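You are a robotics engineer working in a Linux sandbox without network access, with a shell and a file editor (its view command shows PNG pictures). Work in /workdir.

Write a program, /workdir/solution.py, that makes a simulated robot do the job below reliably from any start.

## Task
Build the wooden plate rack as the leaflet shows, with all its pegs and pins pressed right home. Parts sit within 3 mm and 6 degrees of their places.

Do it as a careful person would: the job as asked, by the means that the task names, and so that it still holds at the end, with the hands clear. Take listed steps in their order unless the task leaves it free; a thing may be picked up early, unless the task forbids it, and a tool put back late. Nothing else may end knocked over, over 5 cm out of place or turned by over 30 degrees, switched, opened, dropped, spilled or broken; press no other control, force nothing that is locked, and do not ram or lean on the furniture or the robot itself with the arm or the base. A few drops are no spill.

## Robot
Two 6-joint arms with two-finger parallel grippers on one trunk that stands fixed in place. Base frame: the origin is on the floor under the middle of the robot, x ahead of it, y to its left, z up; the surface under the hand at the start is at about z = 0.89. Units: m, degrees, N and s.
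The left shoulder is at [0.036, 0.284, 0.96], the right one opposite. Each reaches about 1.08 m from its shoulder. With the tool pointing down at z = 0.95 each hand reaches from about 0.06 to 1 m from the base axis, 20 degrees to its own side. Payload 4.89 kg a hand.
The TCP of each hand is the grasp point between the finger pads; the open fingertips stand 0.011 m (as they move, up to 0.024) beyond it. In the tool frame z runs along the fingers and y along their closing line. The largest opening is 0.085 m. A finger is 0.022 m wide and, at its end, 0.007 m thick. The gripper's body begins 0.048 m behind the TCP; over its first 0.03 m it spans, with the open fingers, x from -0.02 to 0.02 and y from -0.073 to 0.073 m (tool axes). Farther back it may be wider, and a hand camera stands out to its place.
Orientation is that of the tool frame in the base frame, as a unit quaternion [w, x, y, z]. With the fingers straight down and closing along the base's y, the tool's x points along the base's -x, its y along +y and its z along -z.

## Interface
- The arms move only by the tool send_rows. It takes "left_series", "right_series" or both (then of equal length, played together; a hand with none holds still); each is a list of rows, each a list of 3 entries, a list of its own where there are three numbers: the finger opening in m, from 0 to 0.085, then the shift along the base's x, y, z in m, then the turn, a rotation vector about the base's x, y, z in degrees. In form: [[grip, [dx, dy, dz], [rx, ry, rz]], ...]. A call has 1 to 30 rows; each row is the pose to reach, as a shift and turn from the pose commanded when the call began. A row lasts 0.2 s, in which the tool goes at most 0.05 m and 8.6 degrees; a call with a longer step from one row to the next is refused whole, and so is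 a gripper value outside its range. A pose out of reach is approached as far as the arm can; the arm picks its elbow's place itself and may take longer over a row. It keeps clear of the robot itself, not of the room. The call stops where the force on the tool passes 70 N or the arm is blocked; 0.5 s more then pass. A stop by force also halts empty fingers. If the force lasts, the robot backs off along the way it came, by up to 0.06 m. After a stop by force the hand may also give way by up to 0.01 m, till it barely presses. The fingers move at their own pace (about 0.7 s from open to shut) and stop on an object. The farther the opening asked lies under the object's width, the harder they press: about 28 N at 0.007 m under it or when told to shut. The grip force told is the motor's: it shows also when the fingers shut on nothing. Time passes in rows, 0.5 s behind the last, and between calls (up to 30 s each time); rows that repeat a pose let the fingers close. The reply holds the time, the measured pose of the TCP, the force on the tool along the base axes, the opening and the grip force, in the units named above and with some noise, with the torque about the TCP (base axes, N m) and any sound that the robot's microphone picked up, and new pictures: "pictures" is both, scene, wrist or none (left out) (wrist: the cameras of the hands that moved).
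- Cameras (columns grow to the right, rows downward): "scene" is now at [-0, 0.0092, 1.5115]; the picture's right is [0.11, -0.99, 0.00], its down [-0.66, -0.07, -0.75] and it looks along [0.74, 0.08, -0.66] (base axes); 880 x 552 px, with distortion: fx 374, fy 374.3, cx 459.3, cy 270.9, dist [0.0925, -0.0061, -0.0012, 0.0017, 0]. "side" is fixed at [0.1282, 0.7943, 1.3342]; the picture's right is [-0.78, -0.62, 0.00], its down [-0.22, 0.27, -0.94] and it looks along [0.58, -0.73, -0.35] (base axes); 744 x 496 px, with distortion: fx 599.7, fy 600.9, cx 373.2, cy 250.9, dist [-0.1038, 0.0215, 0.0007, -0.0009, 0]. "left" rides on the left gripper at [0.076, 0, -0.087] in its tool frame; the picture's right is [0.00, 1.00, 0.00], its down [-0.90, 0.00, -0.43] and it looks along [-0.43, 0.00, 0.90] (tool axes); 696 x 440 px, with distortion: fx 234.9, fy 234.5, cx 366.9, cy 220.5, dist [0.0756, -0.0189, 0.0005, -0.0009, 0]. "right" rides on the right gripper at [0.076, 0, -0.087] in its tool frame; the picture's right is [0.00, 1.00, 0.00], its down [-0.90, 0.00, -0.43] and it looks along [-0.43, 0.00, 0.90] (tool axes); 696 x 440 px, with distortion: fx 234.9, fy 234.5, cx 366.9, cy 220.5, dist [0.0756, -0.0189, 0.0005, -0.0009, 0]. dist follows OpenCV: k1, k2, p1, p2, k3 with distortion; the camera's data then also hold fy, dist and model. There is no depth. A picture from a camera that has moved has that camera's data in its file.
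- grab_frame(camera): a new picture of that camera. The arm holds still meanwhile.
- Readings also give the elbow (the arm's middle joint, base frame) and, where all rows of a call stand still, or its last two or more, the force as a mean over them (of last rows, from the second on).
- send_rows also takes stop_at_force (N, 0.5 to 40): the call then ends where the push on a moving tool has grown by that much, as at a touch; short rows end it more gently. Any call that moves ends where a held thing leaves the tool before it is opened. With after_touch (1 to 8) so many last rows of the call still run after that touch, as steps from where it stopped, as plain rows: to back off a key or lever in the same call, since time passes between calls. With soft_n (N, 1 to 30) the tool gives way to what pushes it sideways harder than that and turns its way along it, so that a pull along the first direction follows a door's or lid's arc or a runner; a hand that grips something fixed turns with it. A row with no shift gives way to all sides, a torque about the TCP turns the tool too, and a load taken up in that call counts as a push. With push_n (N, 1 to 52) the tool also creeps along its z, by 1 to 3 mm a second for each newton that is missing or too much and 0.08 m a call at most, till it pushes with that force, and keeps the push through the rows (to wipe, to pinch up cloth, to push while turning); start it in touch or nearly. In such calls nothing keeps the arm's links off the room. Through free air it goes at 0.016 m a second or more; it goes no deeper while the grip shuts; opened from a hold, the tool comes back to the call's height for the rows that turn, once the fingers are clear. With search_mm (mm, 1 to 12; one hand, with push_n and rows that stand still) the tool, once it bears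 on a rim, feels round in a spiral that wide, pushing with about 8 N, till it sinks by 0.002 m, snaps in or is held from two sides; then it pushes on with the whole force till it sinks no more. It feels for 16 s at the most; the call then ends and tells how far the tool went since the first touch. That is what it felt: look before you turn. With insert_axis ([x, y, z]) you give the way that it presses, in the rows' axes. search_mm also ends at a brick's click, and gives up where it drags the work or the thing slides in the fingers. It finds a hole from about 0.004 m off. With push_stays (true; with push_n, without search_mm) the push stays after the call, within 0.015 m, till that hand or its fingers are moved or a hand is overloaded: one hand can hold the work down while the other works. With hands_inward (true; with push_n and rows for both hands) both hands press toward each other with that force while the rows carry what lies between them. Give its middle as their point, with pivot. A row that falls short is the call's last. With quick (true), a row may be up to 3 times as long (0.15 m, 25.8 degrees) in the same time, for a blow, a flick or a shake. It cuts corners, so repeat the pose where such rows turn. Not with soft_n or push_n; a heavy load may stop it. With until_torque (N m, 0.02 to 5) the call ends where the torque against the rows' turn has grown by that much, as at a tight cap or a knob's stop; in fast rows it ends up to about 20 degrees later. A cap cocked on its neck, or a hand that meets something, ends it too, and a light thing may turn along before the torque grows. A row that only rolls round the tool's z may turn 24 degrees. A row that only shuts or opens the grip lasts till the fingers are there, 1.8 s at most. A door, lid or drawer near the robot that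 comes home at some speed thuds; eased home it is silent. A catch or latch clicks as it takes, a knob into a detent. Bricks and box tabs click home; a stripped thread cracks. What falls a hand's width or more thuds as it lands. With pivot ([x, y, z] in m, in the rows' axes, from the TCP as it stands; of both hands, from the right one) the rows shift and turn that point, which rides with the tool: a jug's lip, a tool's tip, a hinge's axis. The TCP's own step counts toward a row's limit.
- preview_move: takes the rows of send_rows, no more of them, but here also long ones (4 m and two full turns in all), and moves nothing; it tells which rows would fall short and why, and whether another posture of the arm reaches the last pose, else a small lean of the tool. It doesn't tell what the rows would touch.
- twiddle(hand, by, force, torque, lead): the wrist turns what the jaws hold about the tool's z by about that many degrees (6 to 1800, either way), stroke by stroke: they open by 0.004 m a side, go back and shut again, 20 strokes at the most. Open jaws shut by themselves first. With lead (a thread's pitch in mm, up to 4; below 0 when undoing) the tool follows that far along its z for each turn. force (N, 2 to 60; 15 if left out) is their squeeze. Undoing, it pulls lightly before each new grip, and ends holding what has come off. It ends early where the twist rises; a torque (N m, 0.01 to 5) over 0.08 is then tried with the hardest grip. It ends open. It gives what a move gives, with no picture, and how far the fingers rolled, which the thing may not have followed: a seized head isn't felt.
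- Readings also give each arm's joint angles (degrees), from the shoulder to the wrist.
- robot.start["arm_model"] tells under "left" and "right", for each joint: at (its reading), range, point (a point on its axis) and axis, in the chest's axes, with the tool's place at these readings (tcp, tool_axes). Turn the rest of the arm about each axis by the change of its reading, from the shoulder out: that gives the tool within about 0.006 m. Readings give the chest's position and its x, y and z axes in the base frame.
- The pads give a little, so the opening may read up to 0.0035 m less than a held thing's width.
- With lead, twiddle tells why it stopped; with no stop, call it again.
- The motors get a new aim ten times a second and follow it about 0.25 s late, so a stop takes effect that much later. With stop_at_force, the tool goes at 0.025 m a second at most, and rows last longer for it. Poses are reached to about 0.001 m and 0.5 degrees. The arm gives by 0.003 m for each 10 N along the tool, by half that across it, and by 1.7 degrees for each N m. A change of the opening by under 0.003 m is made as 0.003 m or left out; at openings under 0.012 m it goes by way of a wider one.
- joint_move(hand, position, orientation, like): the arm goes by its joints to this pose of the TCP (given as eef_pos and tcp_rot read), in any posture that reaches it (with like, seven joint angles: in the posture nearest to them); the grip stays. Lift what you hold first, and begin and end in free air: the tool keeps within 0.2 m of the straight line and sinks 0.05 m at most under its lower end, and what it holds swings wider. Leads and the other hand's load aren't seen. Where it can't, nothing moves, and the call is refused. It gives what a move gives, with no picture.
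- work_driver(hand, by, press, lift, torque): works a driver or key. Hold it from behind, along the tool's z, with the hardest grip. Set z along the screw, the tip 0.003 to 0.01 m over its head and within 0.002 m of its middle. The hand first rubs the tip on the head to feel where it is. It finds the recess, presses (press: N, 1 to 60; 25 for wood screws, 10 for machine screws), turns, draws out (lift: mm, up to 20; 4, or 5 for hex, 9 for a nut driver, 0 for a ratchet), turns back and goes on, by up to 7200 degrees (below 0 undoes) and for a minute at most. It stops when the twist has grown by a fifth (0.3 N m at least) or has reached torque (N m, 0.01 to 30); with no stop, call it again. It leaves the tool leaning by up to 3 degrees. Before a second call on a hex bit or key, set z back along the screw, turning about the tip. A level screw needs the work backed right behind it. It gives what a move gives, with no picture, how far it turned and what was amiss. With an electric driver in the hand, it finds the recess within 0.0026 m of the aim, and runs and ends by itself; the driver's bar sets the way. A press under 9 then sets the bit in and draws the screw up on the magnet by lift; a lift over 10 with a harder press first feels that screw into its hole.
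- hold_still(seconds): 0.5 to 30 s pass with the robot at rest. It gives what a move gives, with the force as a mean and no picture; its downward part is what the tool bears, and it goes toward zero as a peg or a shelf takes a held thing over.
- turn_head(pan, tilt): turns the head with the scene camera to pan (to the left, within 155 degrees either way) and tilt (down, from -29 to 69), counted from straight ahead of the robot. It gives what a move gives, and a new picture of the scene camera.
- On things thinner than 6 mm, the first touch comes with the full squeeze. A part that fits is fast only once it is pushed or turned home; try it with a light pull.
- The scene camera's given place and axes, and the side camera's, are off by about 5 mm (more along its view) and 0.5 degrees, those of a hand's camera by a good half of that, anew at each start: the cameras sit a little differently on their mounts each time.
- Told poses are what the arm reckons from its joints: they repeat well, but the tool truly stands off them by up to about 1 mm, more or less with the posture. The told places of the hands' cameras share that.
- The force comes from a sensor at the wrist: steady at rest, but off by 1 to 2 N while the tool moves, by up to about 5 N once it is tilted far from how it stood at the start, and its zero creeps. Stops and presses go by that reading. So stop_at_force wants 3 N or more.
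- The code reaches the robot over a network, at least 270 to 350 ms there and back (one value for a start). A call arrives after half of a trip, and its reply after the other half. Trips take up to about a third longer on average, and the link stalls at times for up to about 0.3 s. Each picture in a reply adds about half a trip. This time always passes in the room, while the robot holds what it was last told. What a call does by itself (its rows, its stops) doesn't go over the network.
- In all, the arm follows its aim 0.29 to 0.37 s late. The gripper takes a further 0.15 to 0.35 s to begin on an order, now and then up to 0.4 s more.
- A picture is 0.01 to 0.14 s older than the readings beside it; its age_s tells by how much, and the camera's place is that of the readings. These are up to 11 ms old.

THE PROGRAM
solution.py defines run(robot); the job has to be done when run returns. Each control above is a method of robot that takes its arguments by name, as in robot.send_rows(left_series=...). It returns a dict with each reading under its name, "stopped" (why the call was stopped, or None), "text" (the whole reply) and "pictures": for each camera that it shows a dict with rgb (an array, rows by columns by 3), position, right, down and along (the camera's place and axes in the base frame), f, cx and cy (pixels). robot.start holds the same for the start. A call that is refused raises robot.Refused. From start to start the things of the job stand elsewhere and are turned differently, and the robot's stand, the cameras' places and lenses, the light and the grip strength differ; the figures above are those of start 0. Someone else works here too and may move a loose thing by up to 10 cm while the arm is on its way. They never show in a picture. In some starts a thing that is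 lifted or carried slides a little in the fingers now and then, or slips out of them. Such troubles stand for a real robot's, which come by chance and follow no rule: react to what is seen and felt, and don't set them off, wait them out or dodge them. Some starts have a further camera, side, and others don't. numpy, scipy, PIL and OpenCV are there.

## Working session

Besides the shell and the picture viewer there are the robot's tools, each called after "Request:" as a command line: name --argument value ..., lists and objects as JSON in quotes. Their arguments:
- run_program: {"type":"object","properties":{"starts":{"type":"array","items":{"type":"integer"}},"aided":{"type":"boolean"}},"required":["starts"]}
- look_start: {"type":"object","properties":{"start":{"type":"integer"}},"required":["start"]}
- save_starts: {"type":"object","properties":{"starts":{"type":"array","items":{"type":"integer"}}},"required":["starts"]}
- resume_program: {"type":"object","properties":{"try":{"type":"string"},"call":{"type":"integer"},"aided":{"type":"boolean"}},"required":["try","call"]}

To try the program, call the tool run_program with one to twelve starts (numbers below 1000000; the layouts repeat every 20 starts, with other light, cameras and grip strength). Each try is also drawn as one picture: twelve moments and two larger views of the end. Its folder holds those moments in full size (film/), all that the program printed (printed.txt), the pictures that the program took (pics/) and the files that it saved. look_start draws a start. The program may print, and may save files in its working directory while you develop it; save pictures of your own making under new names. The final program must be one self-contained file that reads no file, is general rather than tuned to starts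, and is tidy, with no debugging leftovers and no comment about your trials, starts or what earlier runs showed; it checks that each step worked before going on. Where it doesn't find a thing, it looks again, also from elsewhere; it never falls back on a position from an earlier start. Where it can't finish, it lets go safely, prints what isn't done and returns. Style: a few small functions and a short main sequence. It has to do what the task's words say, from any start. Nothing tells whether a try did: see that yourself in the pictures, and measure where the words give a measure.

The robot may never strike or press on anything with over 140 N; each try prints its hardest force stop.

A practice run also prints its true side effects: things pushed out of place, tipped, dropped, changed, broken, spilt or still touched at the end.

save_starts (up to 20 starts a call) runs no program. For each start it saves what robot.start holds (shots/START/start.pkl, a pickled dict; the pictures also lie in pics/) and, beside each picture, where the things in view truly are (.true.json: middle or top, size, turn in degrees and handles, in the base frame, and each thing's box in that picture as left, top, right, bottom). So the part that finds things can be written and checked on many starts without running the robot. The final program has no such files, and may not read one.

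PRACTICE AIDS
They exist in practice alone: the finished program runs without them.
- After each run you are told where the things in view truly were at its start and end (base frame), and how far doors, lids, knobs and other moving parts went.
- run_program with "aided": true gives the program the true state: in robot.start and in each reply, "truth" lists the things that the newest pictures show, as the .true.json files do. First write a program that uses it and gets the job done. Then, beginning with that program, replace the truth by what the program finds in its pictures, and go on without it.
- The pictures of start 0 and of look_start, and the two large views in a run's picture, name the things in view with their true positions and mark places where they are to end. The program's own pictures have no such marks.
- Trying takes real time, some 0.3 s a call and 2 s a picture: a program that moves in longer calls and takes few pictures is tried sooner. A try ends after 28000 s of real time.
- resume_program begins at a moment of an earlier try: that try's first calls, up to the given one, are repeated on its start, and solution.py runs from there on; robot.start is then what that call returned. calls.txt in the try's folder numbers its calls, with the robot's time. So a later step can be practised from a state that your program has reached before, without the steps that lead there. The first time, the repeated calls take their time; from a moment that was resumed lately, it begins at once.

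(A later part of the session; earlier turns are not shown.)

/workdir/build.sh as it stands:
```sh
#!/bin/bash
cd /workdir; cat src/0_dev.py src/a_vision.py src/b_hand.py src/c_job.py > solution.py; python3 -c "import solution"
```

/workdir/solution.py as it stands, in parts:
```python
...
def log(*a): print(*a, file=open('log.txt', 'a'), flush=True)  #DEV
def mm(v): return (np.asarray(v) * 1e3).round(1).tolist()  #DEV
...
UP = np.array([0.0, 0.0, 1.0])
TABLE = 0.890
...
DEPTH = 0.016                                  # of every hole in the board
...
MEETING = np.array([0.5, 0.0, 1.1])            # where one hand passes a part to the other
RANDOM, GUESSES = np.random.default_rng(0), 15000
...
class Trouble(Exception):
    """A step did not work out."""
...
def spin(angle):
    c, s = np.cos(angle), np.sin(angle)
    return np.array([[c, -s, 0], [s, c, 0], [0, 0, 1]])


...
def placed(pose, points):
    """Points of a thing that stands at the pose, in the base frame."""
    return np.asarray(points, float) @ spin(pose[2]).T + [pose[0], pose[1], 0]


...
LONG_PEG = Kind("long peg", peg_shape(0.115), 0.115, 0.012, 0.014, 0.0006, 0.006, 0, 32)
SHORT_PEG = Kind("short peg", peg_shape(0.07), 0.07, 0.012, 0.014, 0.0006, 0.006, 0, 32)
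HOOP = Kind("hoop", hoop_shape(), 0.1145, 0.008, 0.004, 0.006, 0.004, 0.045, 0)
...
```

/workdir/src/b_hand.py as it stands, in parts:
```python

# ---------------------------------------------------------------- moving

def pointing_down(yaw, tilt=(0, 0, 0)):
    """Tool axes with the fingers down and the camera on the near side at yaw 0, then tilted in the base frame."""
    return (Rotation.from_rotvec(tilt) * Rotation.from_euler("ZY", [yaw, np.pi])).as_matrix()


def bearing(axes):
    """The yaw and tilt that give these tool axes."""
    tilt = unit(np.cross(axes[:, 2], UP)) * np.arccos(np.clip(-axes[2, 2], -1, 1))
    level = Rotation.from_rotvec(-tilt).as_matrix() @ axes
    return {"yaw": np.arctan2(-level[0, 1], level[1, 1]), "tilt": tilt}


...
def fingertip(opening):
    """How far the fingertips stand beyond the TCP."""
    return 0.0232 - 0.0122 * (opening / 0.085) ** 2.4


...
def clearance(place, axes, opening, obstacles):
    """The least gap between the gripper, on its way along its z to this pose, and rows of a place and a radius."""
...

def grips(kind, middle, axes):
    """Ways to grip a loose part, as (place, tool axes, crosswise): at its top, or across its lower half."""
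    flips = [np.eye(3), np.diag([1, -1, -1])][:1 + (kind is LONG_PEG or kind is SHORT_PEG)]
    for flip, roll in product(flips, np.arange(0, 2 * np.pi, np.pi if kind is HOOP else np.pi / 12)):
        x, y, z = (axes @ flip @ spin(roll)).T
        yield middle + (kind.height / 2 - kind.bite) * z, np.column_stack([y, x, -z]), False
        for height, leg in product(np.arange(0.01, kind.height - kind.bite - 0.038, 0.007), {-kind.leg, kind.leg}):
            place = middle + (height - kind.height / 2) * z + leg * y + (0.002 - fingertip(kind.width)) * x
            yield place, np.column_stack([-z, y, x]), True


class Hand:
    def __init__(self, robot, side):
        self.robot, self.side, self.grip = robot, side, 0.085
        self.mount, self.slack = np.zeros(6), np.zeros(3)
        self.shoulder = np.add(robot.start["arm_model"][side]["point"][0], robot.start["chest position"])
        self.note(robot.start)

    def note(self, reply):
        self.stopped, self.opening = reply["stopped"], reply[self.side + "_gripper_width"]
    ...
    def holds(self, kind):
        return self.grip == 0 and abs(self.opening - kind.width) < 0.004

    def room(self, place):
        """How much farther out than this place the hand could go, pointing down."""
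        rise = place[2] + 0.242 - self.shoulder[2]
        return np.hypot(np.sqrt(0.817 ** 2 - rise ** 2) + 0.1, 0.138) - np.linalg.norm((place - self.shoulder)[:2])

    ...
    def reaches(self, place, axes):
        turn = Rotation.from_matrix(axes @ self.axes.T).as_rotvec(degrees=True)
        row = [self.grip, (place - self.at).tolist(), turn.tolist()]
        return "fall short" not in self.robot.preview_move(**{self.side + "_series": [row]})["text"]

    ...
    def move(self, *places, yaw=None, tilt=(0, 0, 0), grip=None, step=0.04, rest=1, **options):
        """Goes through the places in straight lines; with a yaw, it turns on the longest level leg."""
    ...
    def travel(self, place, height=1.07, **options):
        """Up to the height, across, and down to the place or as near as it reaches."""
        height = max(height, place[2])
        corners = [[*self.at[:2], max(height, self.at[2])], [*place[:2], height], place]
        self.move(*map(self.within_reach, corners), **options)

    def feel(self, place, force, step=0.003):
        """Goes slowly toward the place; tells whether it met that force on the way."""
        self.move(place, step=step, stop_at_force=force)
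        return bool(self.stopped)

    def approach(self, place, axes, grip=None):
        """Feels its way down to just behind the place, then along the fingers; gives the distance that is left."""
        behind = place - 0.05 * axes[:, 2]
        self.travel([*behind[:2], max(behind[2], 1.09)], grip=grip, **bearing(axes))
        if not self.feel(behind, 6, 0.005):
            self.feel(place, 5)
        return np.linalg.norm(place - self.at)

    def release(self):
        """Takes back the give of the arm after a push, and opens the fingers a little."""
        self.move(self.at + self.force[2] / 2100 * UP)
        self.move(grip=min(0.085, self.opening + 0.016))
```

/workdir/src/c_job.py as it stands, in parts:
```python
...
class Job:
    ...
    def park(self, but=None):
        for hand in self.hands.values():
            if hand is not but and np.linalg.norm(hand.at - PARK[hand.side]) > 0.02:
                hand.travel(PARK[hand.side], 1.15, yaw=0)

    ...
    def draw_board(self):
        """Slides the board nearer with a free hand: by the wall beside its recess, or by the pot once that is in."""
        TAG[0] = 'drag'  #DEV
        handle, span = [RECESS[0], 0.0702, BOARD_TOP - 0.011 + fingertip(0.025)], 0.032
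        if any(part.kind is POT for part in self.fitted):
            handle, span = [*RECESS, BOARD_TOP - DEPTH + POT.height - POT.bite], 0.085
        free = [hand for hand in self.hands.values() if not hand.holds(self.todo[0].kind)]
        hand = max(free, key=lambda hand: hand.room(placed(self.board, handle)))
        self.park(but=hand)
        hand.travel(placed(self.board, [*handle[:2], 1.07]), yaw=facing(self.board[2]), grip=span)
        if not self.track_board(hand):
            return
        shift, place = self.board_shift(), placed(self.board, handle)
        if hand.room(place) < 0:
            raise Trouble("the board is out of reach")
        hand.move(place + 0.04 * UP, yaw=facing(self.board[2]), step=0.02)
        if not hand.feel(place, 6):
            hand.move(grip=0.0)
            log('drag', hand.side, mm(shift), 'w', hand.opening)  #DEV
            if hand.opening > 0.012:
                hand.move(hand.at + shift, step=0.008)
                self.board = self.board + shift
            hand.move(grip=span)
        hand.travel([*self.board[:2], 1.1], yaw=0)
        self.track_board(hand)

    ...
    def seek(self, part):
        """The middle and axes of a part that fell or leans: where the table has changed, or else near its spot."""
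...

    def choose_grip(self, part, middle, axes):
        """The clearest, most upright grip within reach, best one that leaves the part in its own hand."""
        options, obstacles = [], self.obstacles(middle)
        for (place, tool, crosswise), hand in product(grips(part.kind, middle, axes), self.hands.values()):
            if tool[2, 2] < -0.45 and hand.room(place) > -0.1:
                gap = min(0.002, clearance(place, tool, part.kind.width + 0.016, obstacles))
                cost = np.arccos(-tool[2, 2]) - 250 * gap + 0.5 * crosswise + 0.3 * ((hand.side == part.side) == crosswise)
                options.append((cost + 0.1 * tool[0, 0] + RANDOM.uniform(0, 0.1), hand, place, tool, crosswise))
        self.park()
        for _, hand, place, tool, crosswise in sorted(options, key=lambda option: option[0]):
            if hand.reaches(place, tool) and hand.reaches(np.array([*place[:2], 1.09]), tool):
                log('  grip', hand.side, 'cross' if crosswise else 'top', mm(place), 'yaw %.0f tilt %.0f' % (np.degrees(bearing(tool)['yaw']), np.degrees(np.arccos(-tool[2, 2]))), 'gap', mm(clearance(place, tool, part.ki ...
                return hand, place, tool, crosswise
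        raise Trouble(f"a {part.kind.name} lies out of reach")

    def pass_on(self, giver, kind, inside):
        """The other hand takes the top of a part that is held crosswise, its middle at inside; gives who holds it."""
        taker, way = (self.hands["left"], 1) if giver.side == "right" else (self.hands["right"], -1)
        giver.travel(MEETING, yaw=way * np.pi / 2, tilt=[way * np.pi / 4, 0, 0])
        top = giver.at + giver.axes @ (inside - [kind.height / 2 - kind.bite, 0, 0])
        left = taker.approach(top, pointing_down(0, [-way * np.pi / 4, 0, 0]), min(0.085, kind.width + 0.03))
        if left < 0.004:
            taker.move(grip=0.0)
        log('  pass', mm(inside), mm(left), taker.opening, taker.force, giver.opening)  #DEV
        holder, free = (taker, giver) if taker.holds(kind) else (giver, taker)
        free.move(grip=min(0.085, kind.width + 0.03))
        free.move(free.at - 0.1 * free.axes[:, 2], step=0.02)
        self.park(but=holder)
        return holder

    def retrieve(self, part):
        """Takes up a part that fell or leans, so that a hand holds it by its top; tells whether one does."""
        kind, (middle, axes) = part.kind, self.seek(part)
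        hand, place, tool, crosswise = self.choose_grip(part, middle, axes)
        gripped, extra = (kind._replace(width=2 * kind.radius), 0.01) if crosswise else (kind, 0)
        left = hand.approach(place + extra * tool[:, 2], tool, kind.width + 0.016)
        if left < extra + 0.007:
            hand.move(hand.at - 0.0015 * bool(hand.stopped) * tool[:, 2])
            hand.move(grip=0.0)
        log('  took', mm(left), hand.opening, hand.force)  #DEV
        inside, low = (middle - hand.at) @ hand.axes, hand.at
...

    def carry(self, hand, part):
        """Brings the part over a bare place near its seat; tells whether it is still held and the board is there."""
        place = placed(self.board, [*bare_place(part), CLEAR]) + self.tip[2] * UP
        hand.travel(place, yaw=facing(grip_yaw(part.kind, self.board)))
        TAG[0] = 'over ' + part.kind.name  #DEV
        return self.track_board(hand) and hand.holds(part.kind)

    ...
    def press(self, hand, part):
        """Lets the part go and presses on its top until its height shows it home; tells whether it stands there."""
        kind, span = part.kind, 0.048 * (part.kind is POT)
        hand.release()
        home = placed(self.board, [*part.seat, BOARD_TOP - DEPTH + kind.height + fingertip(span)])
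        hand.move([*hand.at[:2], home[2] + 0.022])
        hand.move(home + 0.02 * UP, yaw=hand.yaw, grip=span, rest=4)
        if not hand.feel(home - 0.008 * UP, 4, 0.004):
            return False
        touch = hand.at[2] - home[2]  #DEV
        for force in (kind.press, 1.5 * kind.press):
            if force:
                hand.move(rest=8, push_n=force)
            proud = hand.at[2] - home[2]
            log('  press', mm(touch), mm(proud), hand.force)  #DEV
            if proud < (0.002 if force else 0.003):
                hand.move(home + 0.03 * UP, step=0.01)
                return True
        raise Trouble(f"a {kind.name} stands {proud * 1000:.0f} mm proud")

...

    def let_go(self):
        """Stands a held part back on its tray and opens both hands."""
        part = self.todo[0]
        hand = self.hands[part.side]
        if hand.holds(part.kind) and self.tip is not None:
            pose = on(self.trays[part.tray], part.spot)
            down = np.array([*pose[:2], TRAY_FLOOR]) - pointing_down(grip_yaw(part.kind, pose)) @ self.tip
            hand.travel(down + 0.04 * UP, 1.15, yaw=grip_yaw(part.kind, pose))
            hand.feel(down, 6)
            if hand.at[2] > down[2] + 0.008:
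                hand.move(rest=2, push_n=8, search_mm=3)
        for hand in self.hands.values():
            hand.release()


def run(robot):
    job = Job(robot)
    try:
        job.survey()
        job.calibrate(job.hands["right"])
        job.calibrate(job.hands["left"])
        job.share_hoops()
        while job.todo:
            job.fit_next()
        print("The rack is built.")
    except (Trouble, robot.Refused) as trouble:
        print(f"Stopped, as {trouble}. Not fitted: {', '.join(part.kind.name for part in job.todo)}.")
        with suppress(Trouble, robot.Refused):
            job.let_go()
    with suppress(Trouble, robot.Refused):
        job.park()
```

View /workdir/v/a.png

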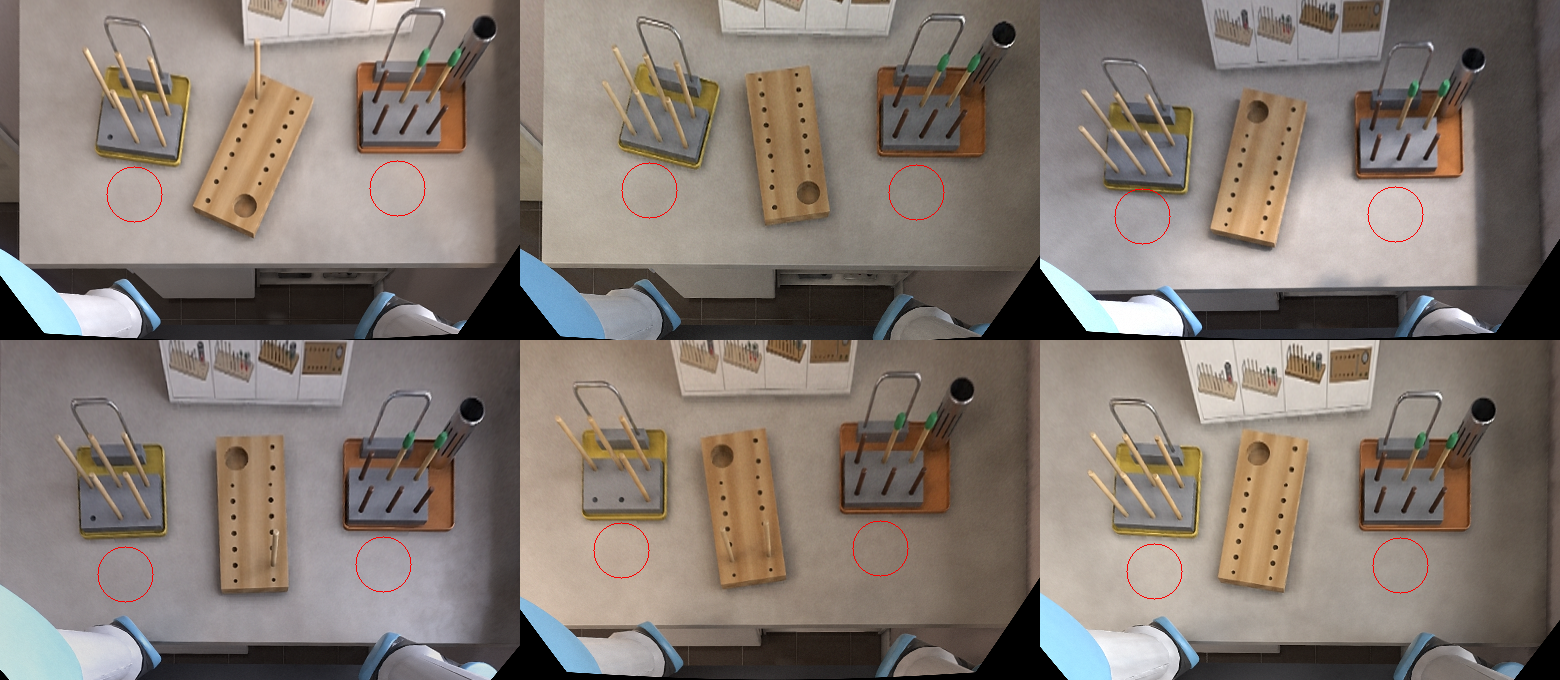

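```bash
cd /workdir && grep -h "^  hover" runs/017*/log.txt | awk '{k=$5; v=$4; if(!(k in m)||v<m[k])m[k]=v; s[k]=s[k]" "$2$3v} END{for(k in m)print k,m[k],s[k]}' | cut -c1-330; python3 - <<'E'
s=open('src/b_hand.py').read()
a=s.index("def grips("); b=s.index("class Hand:")
s=s[:a]+'''def grips(kind, middle, axes):
    """Ways to grip a loose part, as (place, tool axes, style)."""
    heights = np.arange(0.01, kind.height - (0.025 if kind is HOOP else 0.006), 0.007)
    for way, roll in product((1, -1), np.arange(0, 2 * np.pi, np.pi if kind is HOOP else np.pi / 12)):
        x, y, z = (axes @ np.diag([1, way, way]) @ spin(roll)).T
        right_way = way > 0 or kind is LONG_PEG or kind is SHORT_PEG
        if right_way:
            yield middle + (kind.height / 2 - kind.bite) * z, np.column_stack([y, x, -z]), AT_TOP
        for along, leg in product(way * (heights - kind.height / 2), {-kind.leg, kind.leg}):
            place = middle + along * z + leg * y + (0.002 - fingertip(kind.width)) * x
            leaves_top_free = right_way and along < kind.height / 2 - kind.bite - 0.038
            yield place, np.column_stack([-z, y, x]), ACROSS_FOOT if leaves_top_free else ACROSS


'''+s[b:]
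s=s.replace('''# ---------------------------------------------------------------- moving

''','''# ---------------------------------------------------------------- moving

# Styles of grip, each with its cost: the part can be fitted at once, must be passed on, or must be laid elsewhere.
AT_TOP, ACROSS_FOOT, ACROSS = 0.0, 0.5, 1.2


''')
s=s.replace('''    def release(self):''','''    def take_up(self, kind, place, axes, style):
        """Grips a loose part and lifts it clear; gives the place where the fingers shut, or None."""
        width, extra = (kind.width, 0) if style == AT_TOP else (kind.width / 2 + kind.radius, 0.01)
        left = self.approach(place + extra * axes[:, 2], axes, kind.width + 0.016)
        if left < extra + 0.007:
            self.move(self.at - 0.0015 * bool(self.stopped) * axes[:, 2])
            self.move(grip=0.0)
        log('  took', mm(left), self.opening, self.force)  #DEV
        low, gripped = self.at, kind._replace(width=width)
        if self.holds(gripped):
            snagged = self.feel(low - 0.02 * axes[:, 2], 7) or self.feel([*self.at[:2], 1.1], 7, 0.005)
            if self.holds(gripped) and not snagged:
                return low
            log('  snagged', self.stopped, self.opening, mm(self.at - low))  #DEV
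            self.feel(low, 4)
        self.release()
        self.feel(self.at - 0.04 * axes[:, 2], 7)
        return None

    def release(self):''')
open('src/b_hand.py','w').write(s)

s=open('src/c_job.py').read()
a=s.index("    def choose_grip("); b=s.index("    def carry(self")
s=s[:a]+'''    def choose_grip(self, part, middle, axes):
        """The clearest, most upright grip within reach; best is one after which the part's own hand gets it."""
        options, obstacles = [], self.obstacles(middle)
        for (place, tool, style), hand in product(grips(part.kind, middle, axes), self.hands.values()):
            if tool[2, 2] < -0.45 and hand.room(place) > -0.1:
                gap = min(0.002, clearance(place, tool, part.kind.width + 0.016, obstacles))
                other_hand_gets_it = (hand.side == part.side) != (style == AT_TOP)
                cost = style + np.arccos(-tool[2, 2]) - 250 * gap + 0.3 * other_hand_gets_it + 0.1 * tool[0, 0]
                options.append((cost + RANDOM.uniform(0, 0.1), hand, place, tool, style))
        self.park()
        for _, hand, place, tool, style in sorted(options, key=lambda option: option[0]):
            if hand.reaches(place, tool) and hand.reaches(np.array([*place[:2], 1.09]), tool):
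                log('  grip', hand.side, style, mm(place), 'yaw %.0f tilt %.0f' % (np.degrees(bearing(tool)['yaw']), np.degrees(np.arccos(-tool[2, 2]))), 'gap', mm(clearance(place, tool, part.kind.width + 0.016, obstacles)), 'cost %.2f' % _)  #DEV
                return hand, place, tool, style
        raise Trouble(f"a {part.kind.name} lies out of reach")

    def pass_on(self, giver, kind, inside):
        """The other hand takes the top of a part whose middle is at inside, in the giver's axes; gives it, or None."""
        taker, way = (self.hands["left"], 1) if giver.side == "right" else (self.hands["right"], -1)
        span = min(0.085, kind.width + 0.03)
        giver.travel(MEETING, yaw=way * np.pi / 2, tilt=[way * np.pi / 4, 0, 0])
        top = giver.at + giver.axes @ (inside - [kind.height / 2 - kind.bite, 0, 0])
        if taker.approach(top, pointing_down(0, [-way * np.pi / 4, 0, 0]), span) < 0.004:
            taker.move(grip=0.0)
        log('  pass', mm(inside), taker.opening, taker.force, giver.opening)  #DEV
        holder, free = (taker, giver) if taker.holds(kind) else (giver, taker)
        free.move(grip=span)
        free.move(free.at - 0.1 * free.axes[:, 2], step=0.02)
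        self.park(but=holder)
        return taker if taker.holds(kind) else None

    def set_down(self):
        """Lowers whatever a hand holds onto the free table in front of that hand's tray, and lets go."""
        for hand in self.hands.values():
            if hand.grip == 0 and hand.opening > 0.004:
                place = placed(self.trays[hand.side], [-0.17, 0, TABLE])
                hand.travel(place + 0.16 * UP, 1.16, yaw=np.pi / 2)
                hand.feel(place, 4, 0.004)
                log('  set down', mm(hand.at))  #DEV
                hand.release()

    def retrieve(self, part):
        """Takes up a part that fell or leans; tells whether a hand then holds it by its top."""
        kind, (middle, axes) = part.kind, self.seek(part)
        hand, place, tool, style = self.choose_grip(part, middle, axes)
        low = hand.take_up(kind, place, tool, style)
        if low is not None and style == ACROSS_FOOT:
            hand = self.pass_on(hand, kind, (middle - low) @ tool)
        if low is None or hand is None or style == ACROSS:
            self.set_down()
            return False
        self.todo[0] = part._replace(side=hand.side)
        self.tip, self.missed = (kind.height - kind.bite) * UP, True
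        return True

'''+s[b:]
s=s.replace('''                hand.move(hand.at + shift, step=0.008)
                self.board = self.board + shift
''','''                hand.feel(place + shift, 30, 0.005)
                self.board = self.board + (hand.at - place) * [1, 1, 0]
''')
s=s.replace('''        if not hand.feel(home - 0.008 * UP, 4, 0.004):
''','''        if not hand.feel(home - 0.008 * UP, 4, 0.004) or hand.at[2] > home[2] + DEPTH - 0.004:
''')
a=s.index("    def let_go(self"); b=s.index("def run(robot)")
s=s[:a].rstrip()+"\n\n\n"+s[b:]
s=s.replace("job.let_go()","job.set_down()")
open('src/c_job.py','w').write(s)
E
sed -i 's/job.let_go()/job.set_down()/' src/x_drop.py; ./build.sh; cat src/x_drop.py >> solution.py
```

```text
green-tipped 0.41  [-0.2,-0.2]0.41 [-0.4,-0.1]0.44 [0.2,-0.1]0.46 [0.2,-0.0]0.49
short 0.47  [1.1,-0.2]0.50 [0.4,0.4]0.52 [-0.6,-0.2]0.54 [-1.1,0.0]0.47 [0.3,0.0]0.55 [-0.4,0.2]0.55 [-0.3,0.5]0.58 [-0.4,0.0]0.53
long 0.36  [-1.2,-0.2]0.41 [-2.2,-0.4]0.40 [0.2,-0.2]0.42 [-0.4,0.3]0.40 [1.1,0.3]0.38 [-0.6,-0.3]0.36 [-0.4,0.3]0.46 [-0.3,0.1]0.45 [0.3,0.4]0.46 [-0.5,0.1]0.44 [-0.2,0.3]0.41 [0.0,0.2]0.40
spoon 0.12  [-0.6,-0.2]0.43 [-0.8,-1.6]0.49 [-0.7,3.2]0.12
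hoop 0.30  [1.1,-0.3]0.30 [-0.5,-0.1]0.32 [-0.0,1.1]0.36 [-0.5,1.5]0.34
```

Request:
run_program --starts '[3,0,8,11,12,15]' --aided true

```text
start 3: the program ran to its end; ended at 1860 s after 814 calls; force stops 0; side effects: pr cup on the floor; picture: runs/018_start3/film.png
truly, at the start (base frame, m): plate rack board middle [0.592, -0.051, 0.902], turned -173.0 degrees; steel hoop middle [0.732, 0.36, 0.952], turned 9.0 degrees; steel hoop middle [0.76, -0.295, 0.951], turned 0.0 degrees; steel spoon pot middle [0.748, -0.43, 0.941], turned -90.0 degrees; long peg middle [0.572, 0.402, 0.951], turned -81.0 degrees; long peg middle [0.582, 0.337, 0.951], turned -81.0 degrees; long peg middle [0.592, 0.272, 0.951], turned -81.0 degrees; long peg middle [0.648, 0.414, 0.951], turned -81.0 degrees; long peg middle [0.658, 0.349, 0.951], turned -81.0 degrees; long peg middle [0.668, 0.283, 0.951], turned -81.0 degrees; short peg middle [0.608, -0.234, 0.929], turned -90.0 degrees; short peg middle [0.608, -0.3, 0.929], turned -90.0 degrees; short peg middle [0.608, -0.366, 0.929], turned -90.0 degrees; short peg middle [0.685, -0.234, 0.929], turned -90.0 degrees; green-tipped pin middle [0.685, -0.3, 0.946], turned -90.0 degrees; green-tipped pin middle [0.685, -0.366, 0.946], turned -90.0 degrees
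truly, at the end (base frame, m): plate rack board middle [0.557, -0.029, 0.902], turned -177.0 degrees; steel hoop middle [0.719, -0.021, 0.957], turned -177.0 degrees; steel hoop middle [0.496, -0.032, 0.957], turned 3.0 degrees; steel spoon pot middle [0.463, 0.024, 0.028], turned 170.0 degrees; long peg middle [0.68, 0.022, 0.956], turned -87.0 degrees; long peg middle [0.684, -0.068, 0.956], turned -87.0 degrees; long peg middle [0.642, 0.02, 0.956], turned 82.0 degrees; long peg middle [0.646, -0.07, 0.956], turned 59.0 degrees; long peg middle [0.604, 0.018, 0.956], turned -87.0 degrees; long peg middle [0.608, -0.072, 0.956], turned -85.0 degrees; short peg middle [0.566, 0.016, 0.934], turned -88.0 degrees; short peg middle [0.57, -0.074, 0.934], turned -88.0 degrees; short peg middle [0.528, 0.014, 0.934], turned 63.0 degrees; short peg middle [0.532, -0.075, 0.934], turned -85.0 degrees; green-tipped pin middle [0.451, 0.018, 0.951], turned -66.0 degrees; green-tipped pin middle [0.402, 0.016, 0.951], turned -88.0 degrees

start 0: the program ran to its end; ended at 2684 s after 1178 calls; force stops 0; side effects: none; picture: runs/018_start0/film.png
truly, at the start (base frame, m): plate rack board middle [0.68, 0.107, 0.902], turned -13.0 degrees; steel hoop middle [0.785, 0.433, 0.952], turned -6.0 degrees; steel hoop middle [0.81, -0.195, 0.951], turned 0.0 degrees; steel spoon pot middle [0.798, -0.33, 0.941], turned -90.0 degrees; long peg middle [0.64, 0.514, 0.951], turned -96.0 degrees; long peg middle [0.633, 0.448, 0.951], turned -96.0 degrees; long peg middle [0.627, 0.382, 0.951], turned -96.0 degrees; long peg middle [0.717, 0.506, 0.951], turned -96.0 degrees; long peg middle [0.71, 0.44, 0.951], turned -96.0 degrees; long peg middle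 [0.703, 0.375, 0.951], turned -96.0 degrees; short peg middle [0.658, -0.134, 0.929], turned -90.0 degrees; short peg middle [0.658, -0.2, 0.929], turned -90.0 degrees; short peg middle [0.658, -0.266, 0.929], turned -90.0 degrees; short peg middle [0.735, -0.134, 0.929], turned -90.0 degrees; green-tipped pin middle [0.735, -0.2, 0.946], turned -90.0 degrees; green-tipped pin middle [0.735, -0.266, 0.946], turned -90.0 degrees
truly, at the end (base frame, m): plate rack board middle [0.586, 0.053, 0.902], turned -14.0 degrees; steel hoop middle [0.648, 0.037, 0.957], turned 166.0 degrees; steel hoop middle [0.428, 0.091, 0.957], turned -14.0 degrees; steel spoon pot middle [0.718, 0.056, 0.946], turned 167.0 degrees; long peg middle [0.454, 0.039, 0.956], turned -104.0 degrees; long peg middle [0.475, 0.126, 0.956], turned -180.0 degrees; long peg middle [0.491, 0.03, 0.956], turned -104.0 degrees; long peg middle [0.512, 0.117, 0.956], turned -104.0 degrees; long peg middle [0.528, 0.021, 0.956], turned -104.0 degrees; long peg middle [0.549, 0.108, 0.956], turned 87.0 degrees; short peg middle [0.565, 0.012, 0.934], turned -91.0 degrees; short peg middle [0.628, -0.086, 0.925], turned -98.0 degrees; short peg middle [0.601, 0.003, 0.934], turned -104.0 degrees; short peg middle [0.623, 0.09, 0.934], turned -103.0 degrees; green-tipped pin middle [0.674, -0.022, 0.951], turned -107.0 degrees; green-tipped pin middle [0.722, -0.034, 0.951], turned -104.0 degrees

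start 8: the program ran to its end; ended at 2698 s after 1161 calls; force stops 0; side effects: none; picture: runs/018_start8/film.png
truly, at the start (base frame, m): plate rack board middle [0.575, 0.013, 0.902], turned 52.0 degrees; steel hoop middle [0.672, 0.361, 0.952], turned 1.0 degrees; steel hoop middle [0.71, -0.295, 0.951], turned 0.0 degrees; steel spoon pot middle [0.698, -0.43, 0.941], turned -90.0 degrees; long peg middle [0.519, 0.424, 0.951], turned -89.0 degrees; long peg middle [0.52, 0.358, 0.951], turned -89.0 degrees; long peg middle [0.521, 0.292, 0.951], turned -89.0 degrees; long peg middle [0.596, 0.425, 0.951], turned -89.0 degrees; long peg middle [0.597, 0.359, 0.951], turned -89.0 degrees; long peg middle [0.598, 0.293, 0.951], turned -89.0 degrees; short peg middle [0.558, -0.234, 0.929], turned -90.0 degrees; short peg middle [0.558, -0.3, 0.929], turned -90.0 degrees; short peg middle [0.558, -0.366, 0.929], turned -90.0 degrees; short peg middle [0.635, -0.234, 0.929], turned -90.0 degrees; green-tipped pin middle [0.635, -0.3, 0.946], turned -90.0 degrees; green-tipped pin middle [0.635, -0.366, 0.946], turned -90.0 degrees
truly, at the end (base frame, m): plate rack board middle [0.545, 0.011, 0.902], turned 58.0 degrees; steel hoop middle [0.579, 0.065, 0.957], turned -122.0 degrees; steel hoop middle [0.737, -0.073, 0.894], turned -52.0 degrees; steel spoon pot middle [0.63, -0.041, 0.942], turned -87.0 degrees; long peg middle [0.516, -0.119, 0.956], turned -33.0 degrees; long peg middle [0.44, -0.07, 0.956], turned -43.0 degrees; long peg middle [0.536, -0.087, 0.956], turned -32.0 degrees; long peg middle [0.46, -0.038, 0.956], turned -33.0 degrees; long peg middle [0.556, -0.054, 0.957], turned 117.0 degrees; long peg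 middle [0.481, -0.006, 0.956], turned -33.0 degrees; short peg middle [0.576, -0.023, 0.934], turned 105.0 degrees; short peg middle [0.6, -0.125, 0.896], turned 102.0 degrees; short peg middle [0.597, 0.01, 0.934], turned -32.0 degrees; short peg middle [0.521, 0.058, 0.934], turned -32.0 degrees; green-tipped pin middle [0.644, 0.07, 0.951], turned -33.0 degrees; green-tipped pin middle [0.67, 0.113, 0.951], turned -115.0 degrees

start 11: the program ran to its end; ended at 2777 s after 1114 calls; force stops 0; side effects: pr cup on the floor; picture: runs/018_start11/film.png
truly, at the start (base frame, m): plate rack board middle [0.625, 0.127, 0.902], turned 164.0 degrees; steel hoop middle [0.741, 0.435, 0.952], turned -2.0 degrees; steel hoop middle [0.76, -0.195, 0.951], turned 0.0 degrees; steel spoon pot middle [0.748, -0.33, 0.941], turned -90.0 degrees; long peg middle [0.591, 0.505, 0.951], turned -92.0 degrees; long peg middle [0.589, 0.439, 0.951], turned -92.0 degrees; long peg middle [0.587, 0.373, 0.951], turned -92.0 degrees; long peg middle [0.668, 0.503, 0.951], turned -92.0 degrees; long peg middle [0.666, 0.437, 0.951], turned -92.0 degrees; long peg middle [0.664, 0.371, 0.951], turned -92.0 degrees; short peg middle [0.608, -0.134, 0.929], turned -90.0 degrees; short peg middle [0.608, -0.2, 0.929], turned -90.0 degrees; short peg middle [0.608, -0.266, 0.929], turned -90.0 degrees; short peg middle [0.685, -0.134, 0.929], turned -90.0 degrees; green-tipped pin middle [0.685, -0.2, 0.946], turned -90.0 degrees; green-tipped pin middle [0.685, -0.266, 0.946], turned -90.0 degrees
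truly, at the end (base frame, m): plate rack board middle [0.616, 0.124, 0.902], turned 164.0 degrees; steel hoop middle [0.772, 0.08, 0.957], turned -16.0 degrees; steel hoop middle [0.555, 0.141, 0.957], turned -16.0 degrees; steel spoon pot middle [0.22, -0.162, 0.028], turned 156.0 degrees; long peg middle [0.749, 0.133, 0.956], turned 21.0 degrees; long peg middle [0.724, 0.047, 0.956], turned -106.0 degrees; long peg middle [0.712, 0.144, 0.956], turned -106.0 degrees; long peg middle [0.688, 0.057, 0.956], turned -106.0 degrees; long peg middle [0.676, 0.154, 0.956], turned -124.0 degrees; long peg middle [0.651, 0.067, 0.956], turned -106.0 degrees; short peg middle [0.654, 0.008, 0.896], turned 45.0 degrees; short peg middle [0.614, 0.078, 0.934], turned -106.0 degrees; short peg middle [0.602, 0.175, 0.934], turned 65.0 degrees; short peg middle [0.578, 0.088, 0.934], turned -106.0 degrees; green-tipped pin middle [0.531, 0.202, 0.951], turned 71.0 degrees; green-tipped pin middle [0.483, 0.216, 0.951], turned -103.0 degrees

start 12: the program crashed; ended at 2216 s after 928 calls; force stops 0; side effects: none; picture: runs/018_start12/film.png
truly, at the start (base frame, m): plate rack board middle [0.541, 0.085, 0.902], turned -2.0 degrees; steel hoop middle [0.621, 0.329, 0.952], turned 5.0 degrees; steel hoop middle [0.66, -0.295, 0.951], turned 0.0 degrees; steel spoon pot middle [0.648, -0.43, 0.941], turned -90.0 degrees; long peg middle [0.464, 0.381, 0.951], turned -85.0 degrees; long peg middle [0.47, 0.316, 0.951], turned -85.0 degrees; long peg middle [0.476, 0.25, 0.951], turned -85.0 degrees; long peg middle [0.54, 0.388, 0.951], turned -85.0 degrees; long peg middle [0.546, 0.323, 0.951], turned -85.0 degrees; long peg middle [0.552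, 0.257, 0.951], turned -85.0 degrees; short peg middle [0.508, -0.234, 0.929], turned -90.0 degrees; short peg middle [0.508, -0.3, 0.929], turned -90.0 degrees; short peg middle [0.508, -0.366, 0.929], turned -90.0 degrees; short peg middle [0.585, -0.234, 0.929], turned -90.0 degrees; green-tipped pin middle [0.585, -0.3, 0.946], turned -90.0 degrees; green-tipped pin middle [0.585, -0.366, 0.946], turned -90.0 degrees
truly, at the end (base frame, m): plate rack board middle [0.541, 0.085, 0.902], turned -2.0 degrees; steel hoop middle [0.607, 0.082, 0.957], turned -2.0 degrees; steel hoop middle [0.379, 0.092, 0.957], turned -2.0 degrees; steel spoon pot middle [0.67, 0.113, 0.946], turned -14.0 degrees; long peg middle [0.414, 0.045, 0.956], turned -92.0 degrees; long peg middle [0.418, 0.135, 0.956], turned -92.0 degrees; long peg middle [0.452, 0.044, 0.956], turned -93.0 degrees; long peg middle [0.456, 0.134, 0.956], turned -92.0 degrees; long peg middle [0.49, 0.042, 0.956], turned -93.0 degrees; long peg middle [0.484, 0.092, 0.921], turned -22.0 degrees; short peg middle [0.528, 0.04, 0.934], turned 49.0 degrees; short peg middle [0.532, 0.13, 0.934], turned -92.0 degrees; short peg middle [0.566, 0.039, 0.934], turned -92.0 degrees; short peg middle [0.57, 0.129, 0.934], turned 103.0 degrees; green-tipped pin middle [0.579, -0.306, 0.946], turned -92.0 degrees; green-tipped pin middle [0.692, 0.026, 0.951], turned -93.0 degrees
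Traceback (most recent call last):
  File "solution.py", line 1002, in run
    job.park()
    ~~~~~~~~^^
  File "solution.py", line 590, in park
    hand.travel(PARK[hand.side], 1.15, yaw=0)
    ~~~~~~~~~~~^^^^^^^^^^^^^^^^^^^^^^^^^^^^^^
  File "solution.py", line 535, in travel
    self.move(*map(self.within_reach, corners), **options)
    ~~~~~~~~~^^^^^^^^^^^^^^^^^^^^^^^^^^^^^^^^^^^^^^^^^^^^^
  File "solution.py", line 529, in move
    raise Trouble(f"the {self.side} arm was stopped: {self.stopped}")
<run_path>.Trouble: the right arm was stopped: stopped in row 7 (left hand): the arm was blocked (upper arm on something outside); the commanded pose is now the measured one

start 15: the program ran to its end; ended at 3197 s after 1628 calls; force stops 1, the hardest at 80 N; side effects: none; picture: runs/018_start15/film.png
truly, at the start (base frame, m): plate rack board middle [0.604, 0.124, 0.902], turned -92.0 degrees; steel hoop middle [0.705, 0.441, 0.952], turned 1.0 degrees; steel hoop middle [0.71, -0.195, 0.951], turned 0.0 degrees; steel spoon pot middle [0.698, -0.33, 0.941], turned -90.0 degrees; long peg middle [0.552, 0.506, 0.951], turned -89.0 degrees; long peg middle [0.553, 0.44, 0.951], turned -89.0 degrees; long peg middle [0.553, 0.374, 0.951], turned -89.0 degrees; long peg middle [0.629, 0.506, 0.951], turned -89.0 degrees; long peg middle [0.63, 0.44, 0.951], turned -89.0 degrees; long peg middle [0.63, 0.374, 0.951], turned -89.0 degrees; short peg middle [0.558, -0.134, 0.929], turned -90.0 degrees; short peg middle [0.558, -0.2, 0.929], turned -90.0 degrees; short peg middle [0.558, -0.266, 0.929], turned -90.0 degrees; short peg middle [0.635, -0.134, 0.929], turned -90.0 degrees; green-tipped pin middle [0.635, -0.2, 0.946], turned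 -90.0 degrees; green-tipped pin middle [0.635, -0.266, 0.946], turned -90.0 degrees
truly, at the end (base frame, m): plate rack board middle [0.604, 0.124, 0.902], turned -92.0 degrees; steel hoop middle [0.609, 0.285, 0.957], turned -92.0 degrees; steel hoop middle [0.694, 0.108, 0.915], turned -2.0 degrees; steel spoon pot middle [0.427, -0.211, 0.937], turned 12.0 degrees; long peg middle [0.563, 0.25, 0.956], turned -52.0 degrees; long peg middle [0.653, 0.247, 0.956], turned -2.0 degrees; long peg middle [0.561, 0.212, 0.956], turned 41.0 degrees; long peg middle [0.651, 0.209, 0.956], turned -2.0 degrees; long peg middle [0.56, 0.174, 0.956], turned -2.0 degrees; long peg middle [0.65, 0.172, 0.956], turned -2.0 degrees; short peg middle [0.559, 0.136, 0.934], turned -2.0 degrees; short peg middle [0.649, 0.133, 0.934], turned 2.0 degrees; short peg middle [0.558, 0.098, 0.934], turned -1.0 degrees; short peg middle [0.648, 0.095, 0.934], turned -38.0 degrees; green-tipped pin middle [0.439, 0.483, 0.898], turned -34.0 degrees; green-tipped pin middle [0.596, -0.115, 0.96], turned -17.0 degrees
```

```bash
cd /workdir && ./build.sh; cat > lg.py <<'E'
import sys,glob,re
for f in sorted(glob.glob(f'runs/{sys.argv[1]}*/log.txt')):
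    L=open(f).read().split('\n'); blocks=[]; cur=[]
    for l in L:
        if l.startswith('DROP'): cur=[l]
        else: cur.append(l)
        if l.startswith(('RECOVERED','TROUBLE')): blocks.append(cur); cur=[]
    print('==',f[5:-8],' '.join((b[0].split()[2][:4] if b[0].startswith('DROP') else '?')+':'+str(sum(x.startswith('  grip') for x in b))+('' if b[-1].startswith('REC') else 'X') for b in blocks))
    for b in blocks:
        if b[-1].startswith('TROUBLE') and len(sys.argv)>2:
            k=[l[:125] for l in b if l.startswith(('DROP','  TRUE','  grip','  took','  pass','  snag','  set','TROUBLE','  seek','   note','  touch','  in ')) and 'snap' not in l and 'thud' not in l]
            k=[l for i,l in enumerate(k) if not(l.startswith('  seek') and i+1<len(k) and k[i+1][:10]==l[:10])]
            n=int(sys.argv[2]); print('\n'.join(k if len(k)<=n+3 else k[:n]+['  ...']+k[-2:]))
E
python3 lg.py 018 9
```

```text
== 018_start0 long:1 long:1 shor:1 shor:9X hoop:2 spoo:2 gree:0
DROP 7 short peg 0.39 824.4
  TRUE [628.0, -86.0, 925.0] 0
  seek True [657.5, -88.2, 898.2] [-0.98  0.11 -0.14] 0.16
  grip left 0.5 [632.0, -77.8, 914.3] yaw -8 tilt 22 gap -4.1 cost 1.88
  took 72.8 0.0279 [-0.6, -0.4, 3.6]
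  TRUE [628.0, -86.0, 925.0] 0
  seek True [657.7, -88.5, 899.2] [-0.98  0.12 -0.17] 0.17
  grip left 0.5 [631.8, -77.9, 914.5] yaw -9 tilt 22 gap -4.2 cost 1.87
  took 72.8 0.0279 [-1.0, -0.2, 2.8]
  ...
  took 73.1 0.0279 [-2.0, 0.6, 3.5]
TROUBLE 7 a short peg does not get into its hole
== 018_start11 long:1 long:1 shor:8X shor:4 hoop:1 spoo:0X gree:1
DROP 6 short peg 0.39 645.6
  TRUE [614.0, 10.0, 908.0] 68
  seek True [544.2, 503.0, 919.3] [0.01 1.   0.06] 0.02
  seek False [578.7, -132.9, 894.2] [ 0.01  1.   -0.01] 0.34
  grip left 0.5 [576.4, -150.7, 915.3] yaw 89 tilt 6 gap -11.1 cost 3.38
  took 23.6 0.0283 [-0.1, 1.7, 0.4]
  TRUE [614.0, 10.0, 908.0] 68
  seek True [560.1, 506.3, 894.0] [0.03 1.   0.  ] 0.04
  seek False [578.7, -130.5, 894.8] [0.01 1.   0.02] 0.35
  ...
  took 23.7 0.0283 [0.9, 0.2, -1.2]
TROUBLE 6 a short peg does not get into its hole
DROP 11 spoon pot 0.51 2408.1
  TRUE [220.0, -163.0, 28.0] 90
  seek True [810.4, -333.9, 917.1] [-0.16 -0.99  0.  ] 0.02
  seek False [758.6, -308.6, 918.1] [ 0.01  1.   -0.02] 0.08
TROUBLE 12 a spoon pot is not to be found
== 018_start12 long:0 long:9X shor:1 shor:1 hoop:1 spoo:1 ?:1X
DROP 5 long peg 0.66 400.4
  TRUE [484.0, 92.0, 921.0] 90
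  seek True [486.5, 97.1, 905.2] [0.38 0.93 0.03] 0.22
  grip right 0.5 [489.5, 97.0, 926.1] yaw -112 tilt 8 gap -10.8 cost 3.40
  took 24.9 0.0284 [1.0, 0.9, 2.3]
  TRUE [484.0, 92.0, 921.0] 90
  seek True [486.3, 97.0, 905.0] [0.38 0.93 0.02] 0.23
  grip right 0.5 [505.4, 143.3, 927.1] yaw -112 tilt 1 gap -10.3 cost 3.19
  took 22.0 0.0284 [0.3, 0.4, 1.5]
  ...
  took 22.8 0.0284 [0.8, 0.8, 1.3]
TROUBLE 5 a long peg does not get into its hole
  TRUE [579.0, -306.0, 946.0] 11
  seek True [533.2, -199.8, 905.0] [0.98 0.08 0.15] 0.03
  seek False [611.2, -283.4, 932.0] [ 0.04 -1.   -0.09] 0.17
  grip left 0.5 [604.7, -243.6, 955.9] yaw -88 tilt 14 gap 15.6 cost 0.27
  took 0.5 0.0 [0.0, 0.6, -0.7]
  TRUE [579.0, -306.0, 946.0] 11
   note left stopped in row 4 (left hand): the arm was blocked; the commanded pose is now the measured one ['the left upper a
TROUBLE 13 the left arm was stopped: stopped in row 4 (left hand): the arm was blocked; the commanded pose is now the measure
== 018_start15 long:1 long:1 shor:1 shor:1 hoop:0X spoo:2X ?:6X gree:9X
DROP 11 hoop 0.54 1099.5
  TRUE [694.0, 108.0, 915.0] 113
  seek True [692.6, 106.7, 916.8] [ 0.92 -0.01 -0.39] 0.13
  seek False [698.8, -180.8, 928.9] [-0.    1.    0.02] 0.25
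TROUBLE 11 a hoop lies out of reach
DROP 11 spoon pot 0.50 1257.7
  TRUE [681.0, -199.0, 941.0] 83
  seek True [681.5, -202.3, 941.8] [ 0.75 -0.64  0.17] 0.21
  grip left 1.2 [694.9, -210.3, 961.5] yaw -42 tilt 13 gap 7.4 cost 0.89
  took 0.6 0.0557 [0.1, 0.4, 1.0]
  set down [422.3, 438.7, 927.1]
  TRUE [422.0, 422.0, 918.0] 90
  seek True [423.2, 421.0, 918.0] [0.   1.   0.01] 0.29
  grip left 0.5 [424.3, 383.3, 934.5] yaw 90 tilt 4 gap 24.5 cost 0.08
  ...
  in 7.2 xy [0.2, 1.4] [1.4, 3.6, -0.3] True
TROUBLE 12 a spoon pot does not get into its hole
  set down [425.6, -201.4, 967.6]
  TRUE [635.0, -206.0, 946.0] 9
  seek True [522.9, 479.9, 899.0] [-0.03  0.99  0.1 ] 0.03
  seek False [647.5, -198.2, 941.3] [-0.06  0.98  0.21] 0.17
  grip left 0.5 [641.7, -209.6, 959.2] yaw 91 tilt 22 gap 14.6 cost 0.48
  took 9.5 0.0151 [-0.9, -0.9, 4.7]
  pass [-6.3, -0.5, 24.1] 0.0 [-0.1, 2.0, -0.8] 0.0148
  set down [421.2, 438.3, 959.1]
  TRUE [439.0, 483.0, 898.0] 88
  ...
   note right stopped in row 4 (left hand): the force on the tool passed its limit at 80 N (the readings are from after the s
TROUBLE 13 the right arm was stopped: stopped in row 4 (left hand): the force on the tool passed its limit at 80 N (the readi
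DROP 11 green-tipped pin 0.48 2459.9
  seek True [524.5, 387.8, 896.6] [-0.02  1.    0.05] 0.37
  grip left 1.2 [511.0, 428.7, 915.3] yaw 90 tilt 38 gap -5.8 cost 3.34
  took 18.8 0.0339 [0.4, 0.6, 0.7]
  seek True [524.5, 388.9, 896.8] [-0.02  1.    0.06] 0.37
  grip left 0.5 [511.8, 373.8, 912.4] yaw 90 tilt 38 gap -8.4 cost 3.29
  took 23.3 0.0345 [1.2, 0.8, 0.6]
  seek True [524.1, 395.6, 904.6] [-0.02  1.   -0.  ] 0.36
  grip left 0.5 [516.0, 381.5, 923.8] yaw 91 tilt 23 gap -2.0 cost 1.44
  ...
  took 21.3 0.0345 [0.1, 1.1, 1.5]
TROUBLE 14 a green-tipped pin does not get into its hole
== 018_start3 long:1 long:1 shor:1 shor:1 hoop:1 spoo:0X gree:2
DROP 12 spoon pot 0.57 1363.1
  TRUE [463.0, 24.0, 28.0] 90
  seek True [644.2, -391.8, 950.2] [1.   0.04 0.09] 0.02
  seek False [757.8, -412.6, 920.3] [ 0.03  0.99 -0.11] 0.08
TROUBLE 12 a spoon pot is not to be found
== 018_start8 long:1 long:1 shor:1 shor:8X hoop:2X spoo:0X gree:1
DROP 7 short peg 0.37 851.6
  TRUE [613.0, -181.0, 896.0] 90
  seek True [690.2, 375.1, 917.0] [-0.03  1.    0.04] 0.03
  seek False [529.4, -276.7, 894.9] [ 0.01 -1.   -0.01] 0.35
  grip left 0.5 [517.0, -259.0, 912.2] yaw -90 tilt 36 gap -8.8 cost 3.32
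  took 20.4 0.0284 [-0.5, -2.3, -0.1]
  TRUE [613.0, -181.0, 896.0] 90
  seek True [582.0, 461.6, 906.9] [1.   0.02 0.02] 0.03
  seek False [529.3, -319.5, 895.5] [-0.    1.   -0.02] 0.35
  ...
  took 24.3 0.0275 [-0.6, -2.3, -0.1]
TROUBLE 7 a short peg does not get into its hole
DROP 10 hoop 0.48 2018.6
  TRUE [629.0, -35.0, 914.0] 109
  seek True [595.1, -153.5, 913.4] [-0.99 -0.09 -0.1 ] 0.10
  seek False [700.9, -309.7, 930.6] [ 0.   -1.    0.01] 0.26
  grip right 0.5 [684.6, -276.2, 977.4] yaw -90 tilt 46 gap 5.1 cost 1.10
  took 0.8 0.0 [2.4, -0.2, 0.4]
  TRUE [629.0, -35.0, 914.0] 109
  seek True [693.9, -376.9, 967.4] [-0.01  0.2   0.98] 0.08
  seek False [701.1, -308.6, 929.2] [ 0.01 -1.   -0.02] 0.26
  ...
   note right stopped in row 7 (right hand): the arm was blocked; the commanded pose is now the measured one ['the right wris
TROUBLE 11 the right arm was stopped: stopped in row 7 (right hand): the arm was blocked; the commanded pose is now the measu
DROP 10 spoon pot 0.66 2334.8
  TRUE [630.0, -39.0, 942.0] 44
  seek True [631.2, -39.2, 942.4] [-0.64  0.3   0.71] 0.08
  seek False [707.9, -412.4, 921.0] [ 0.03  0.99 -0.13] 0.09
TROUBLE 12 a spoon pot is not to be found
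```

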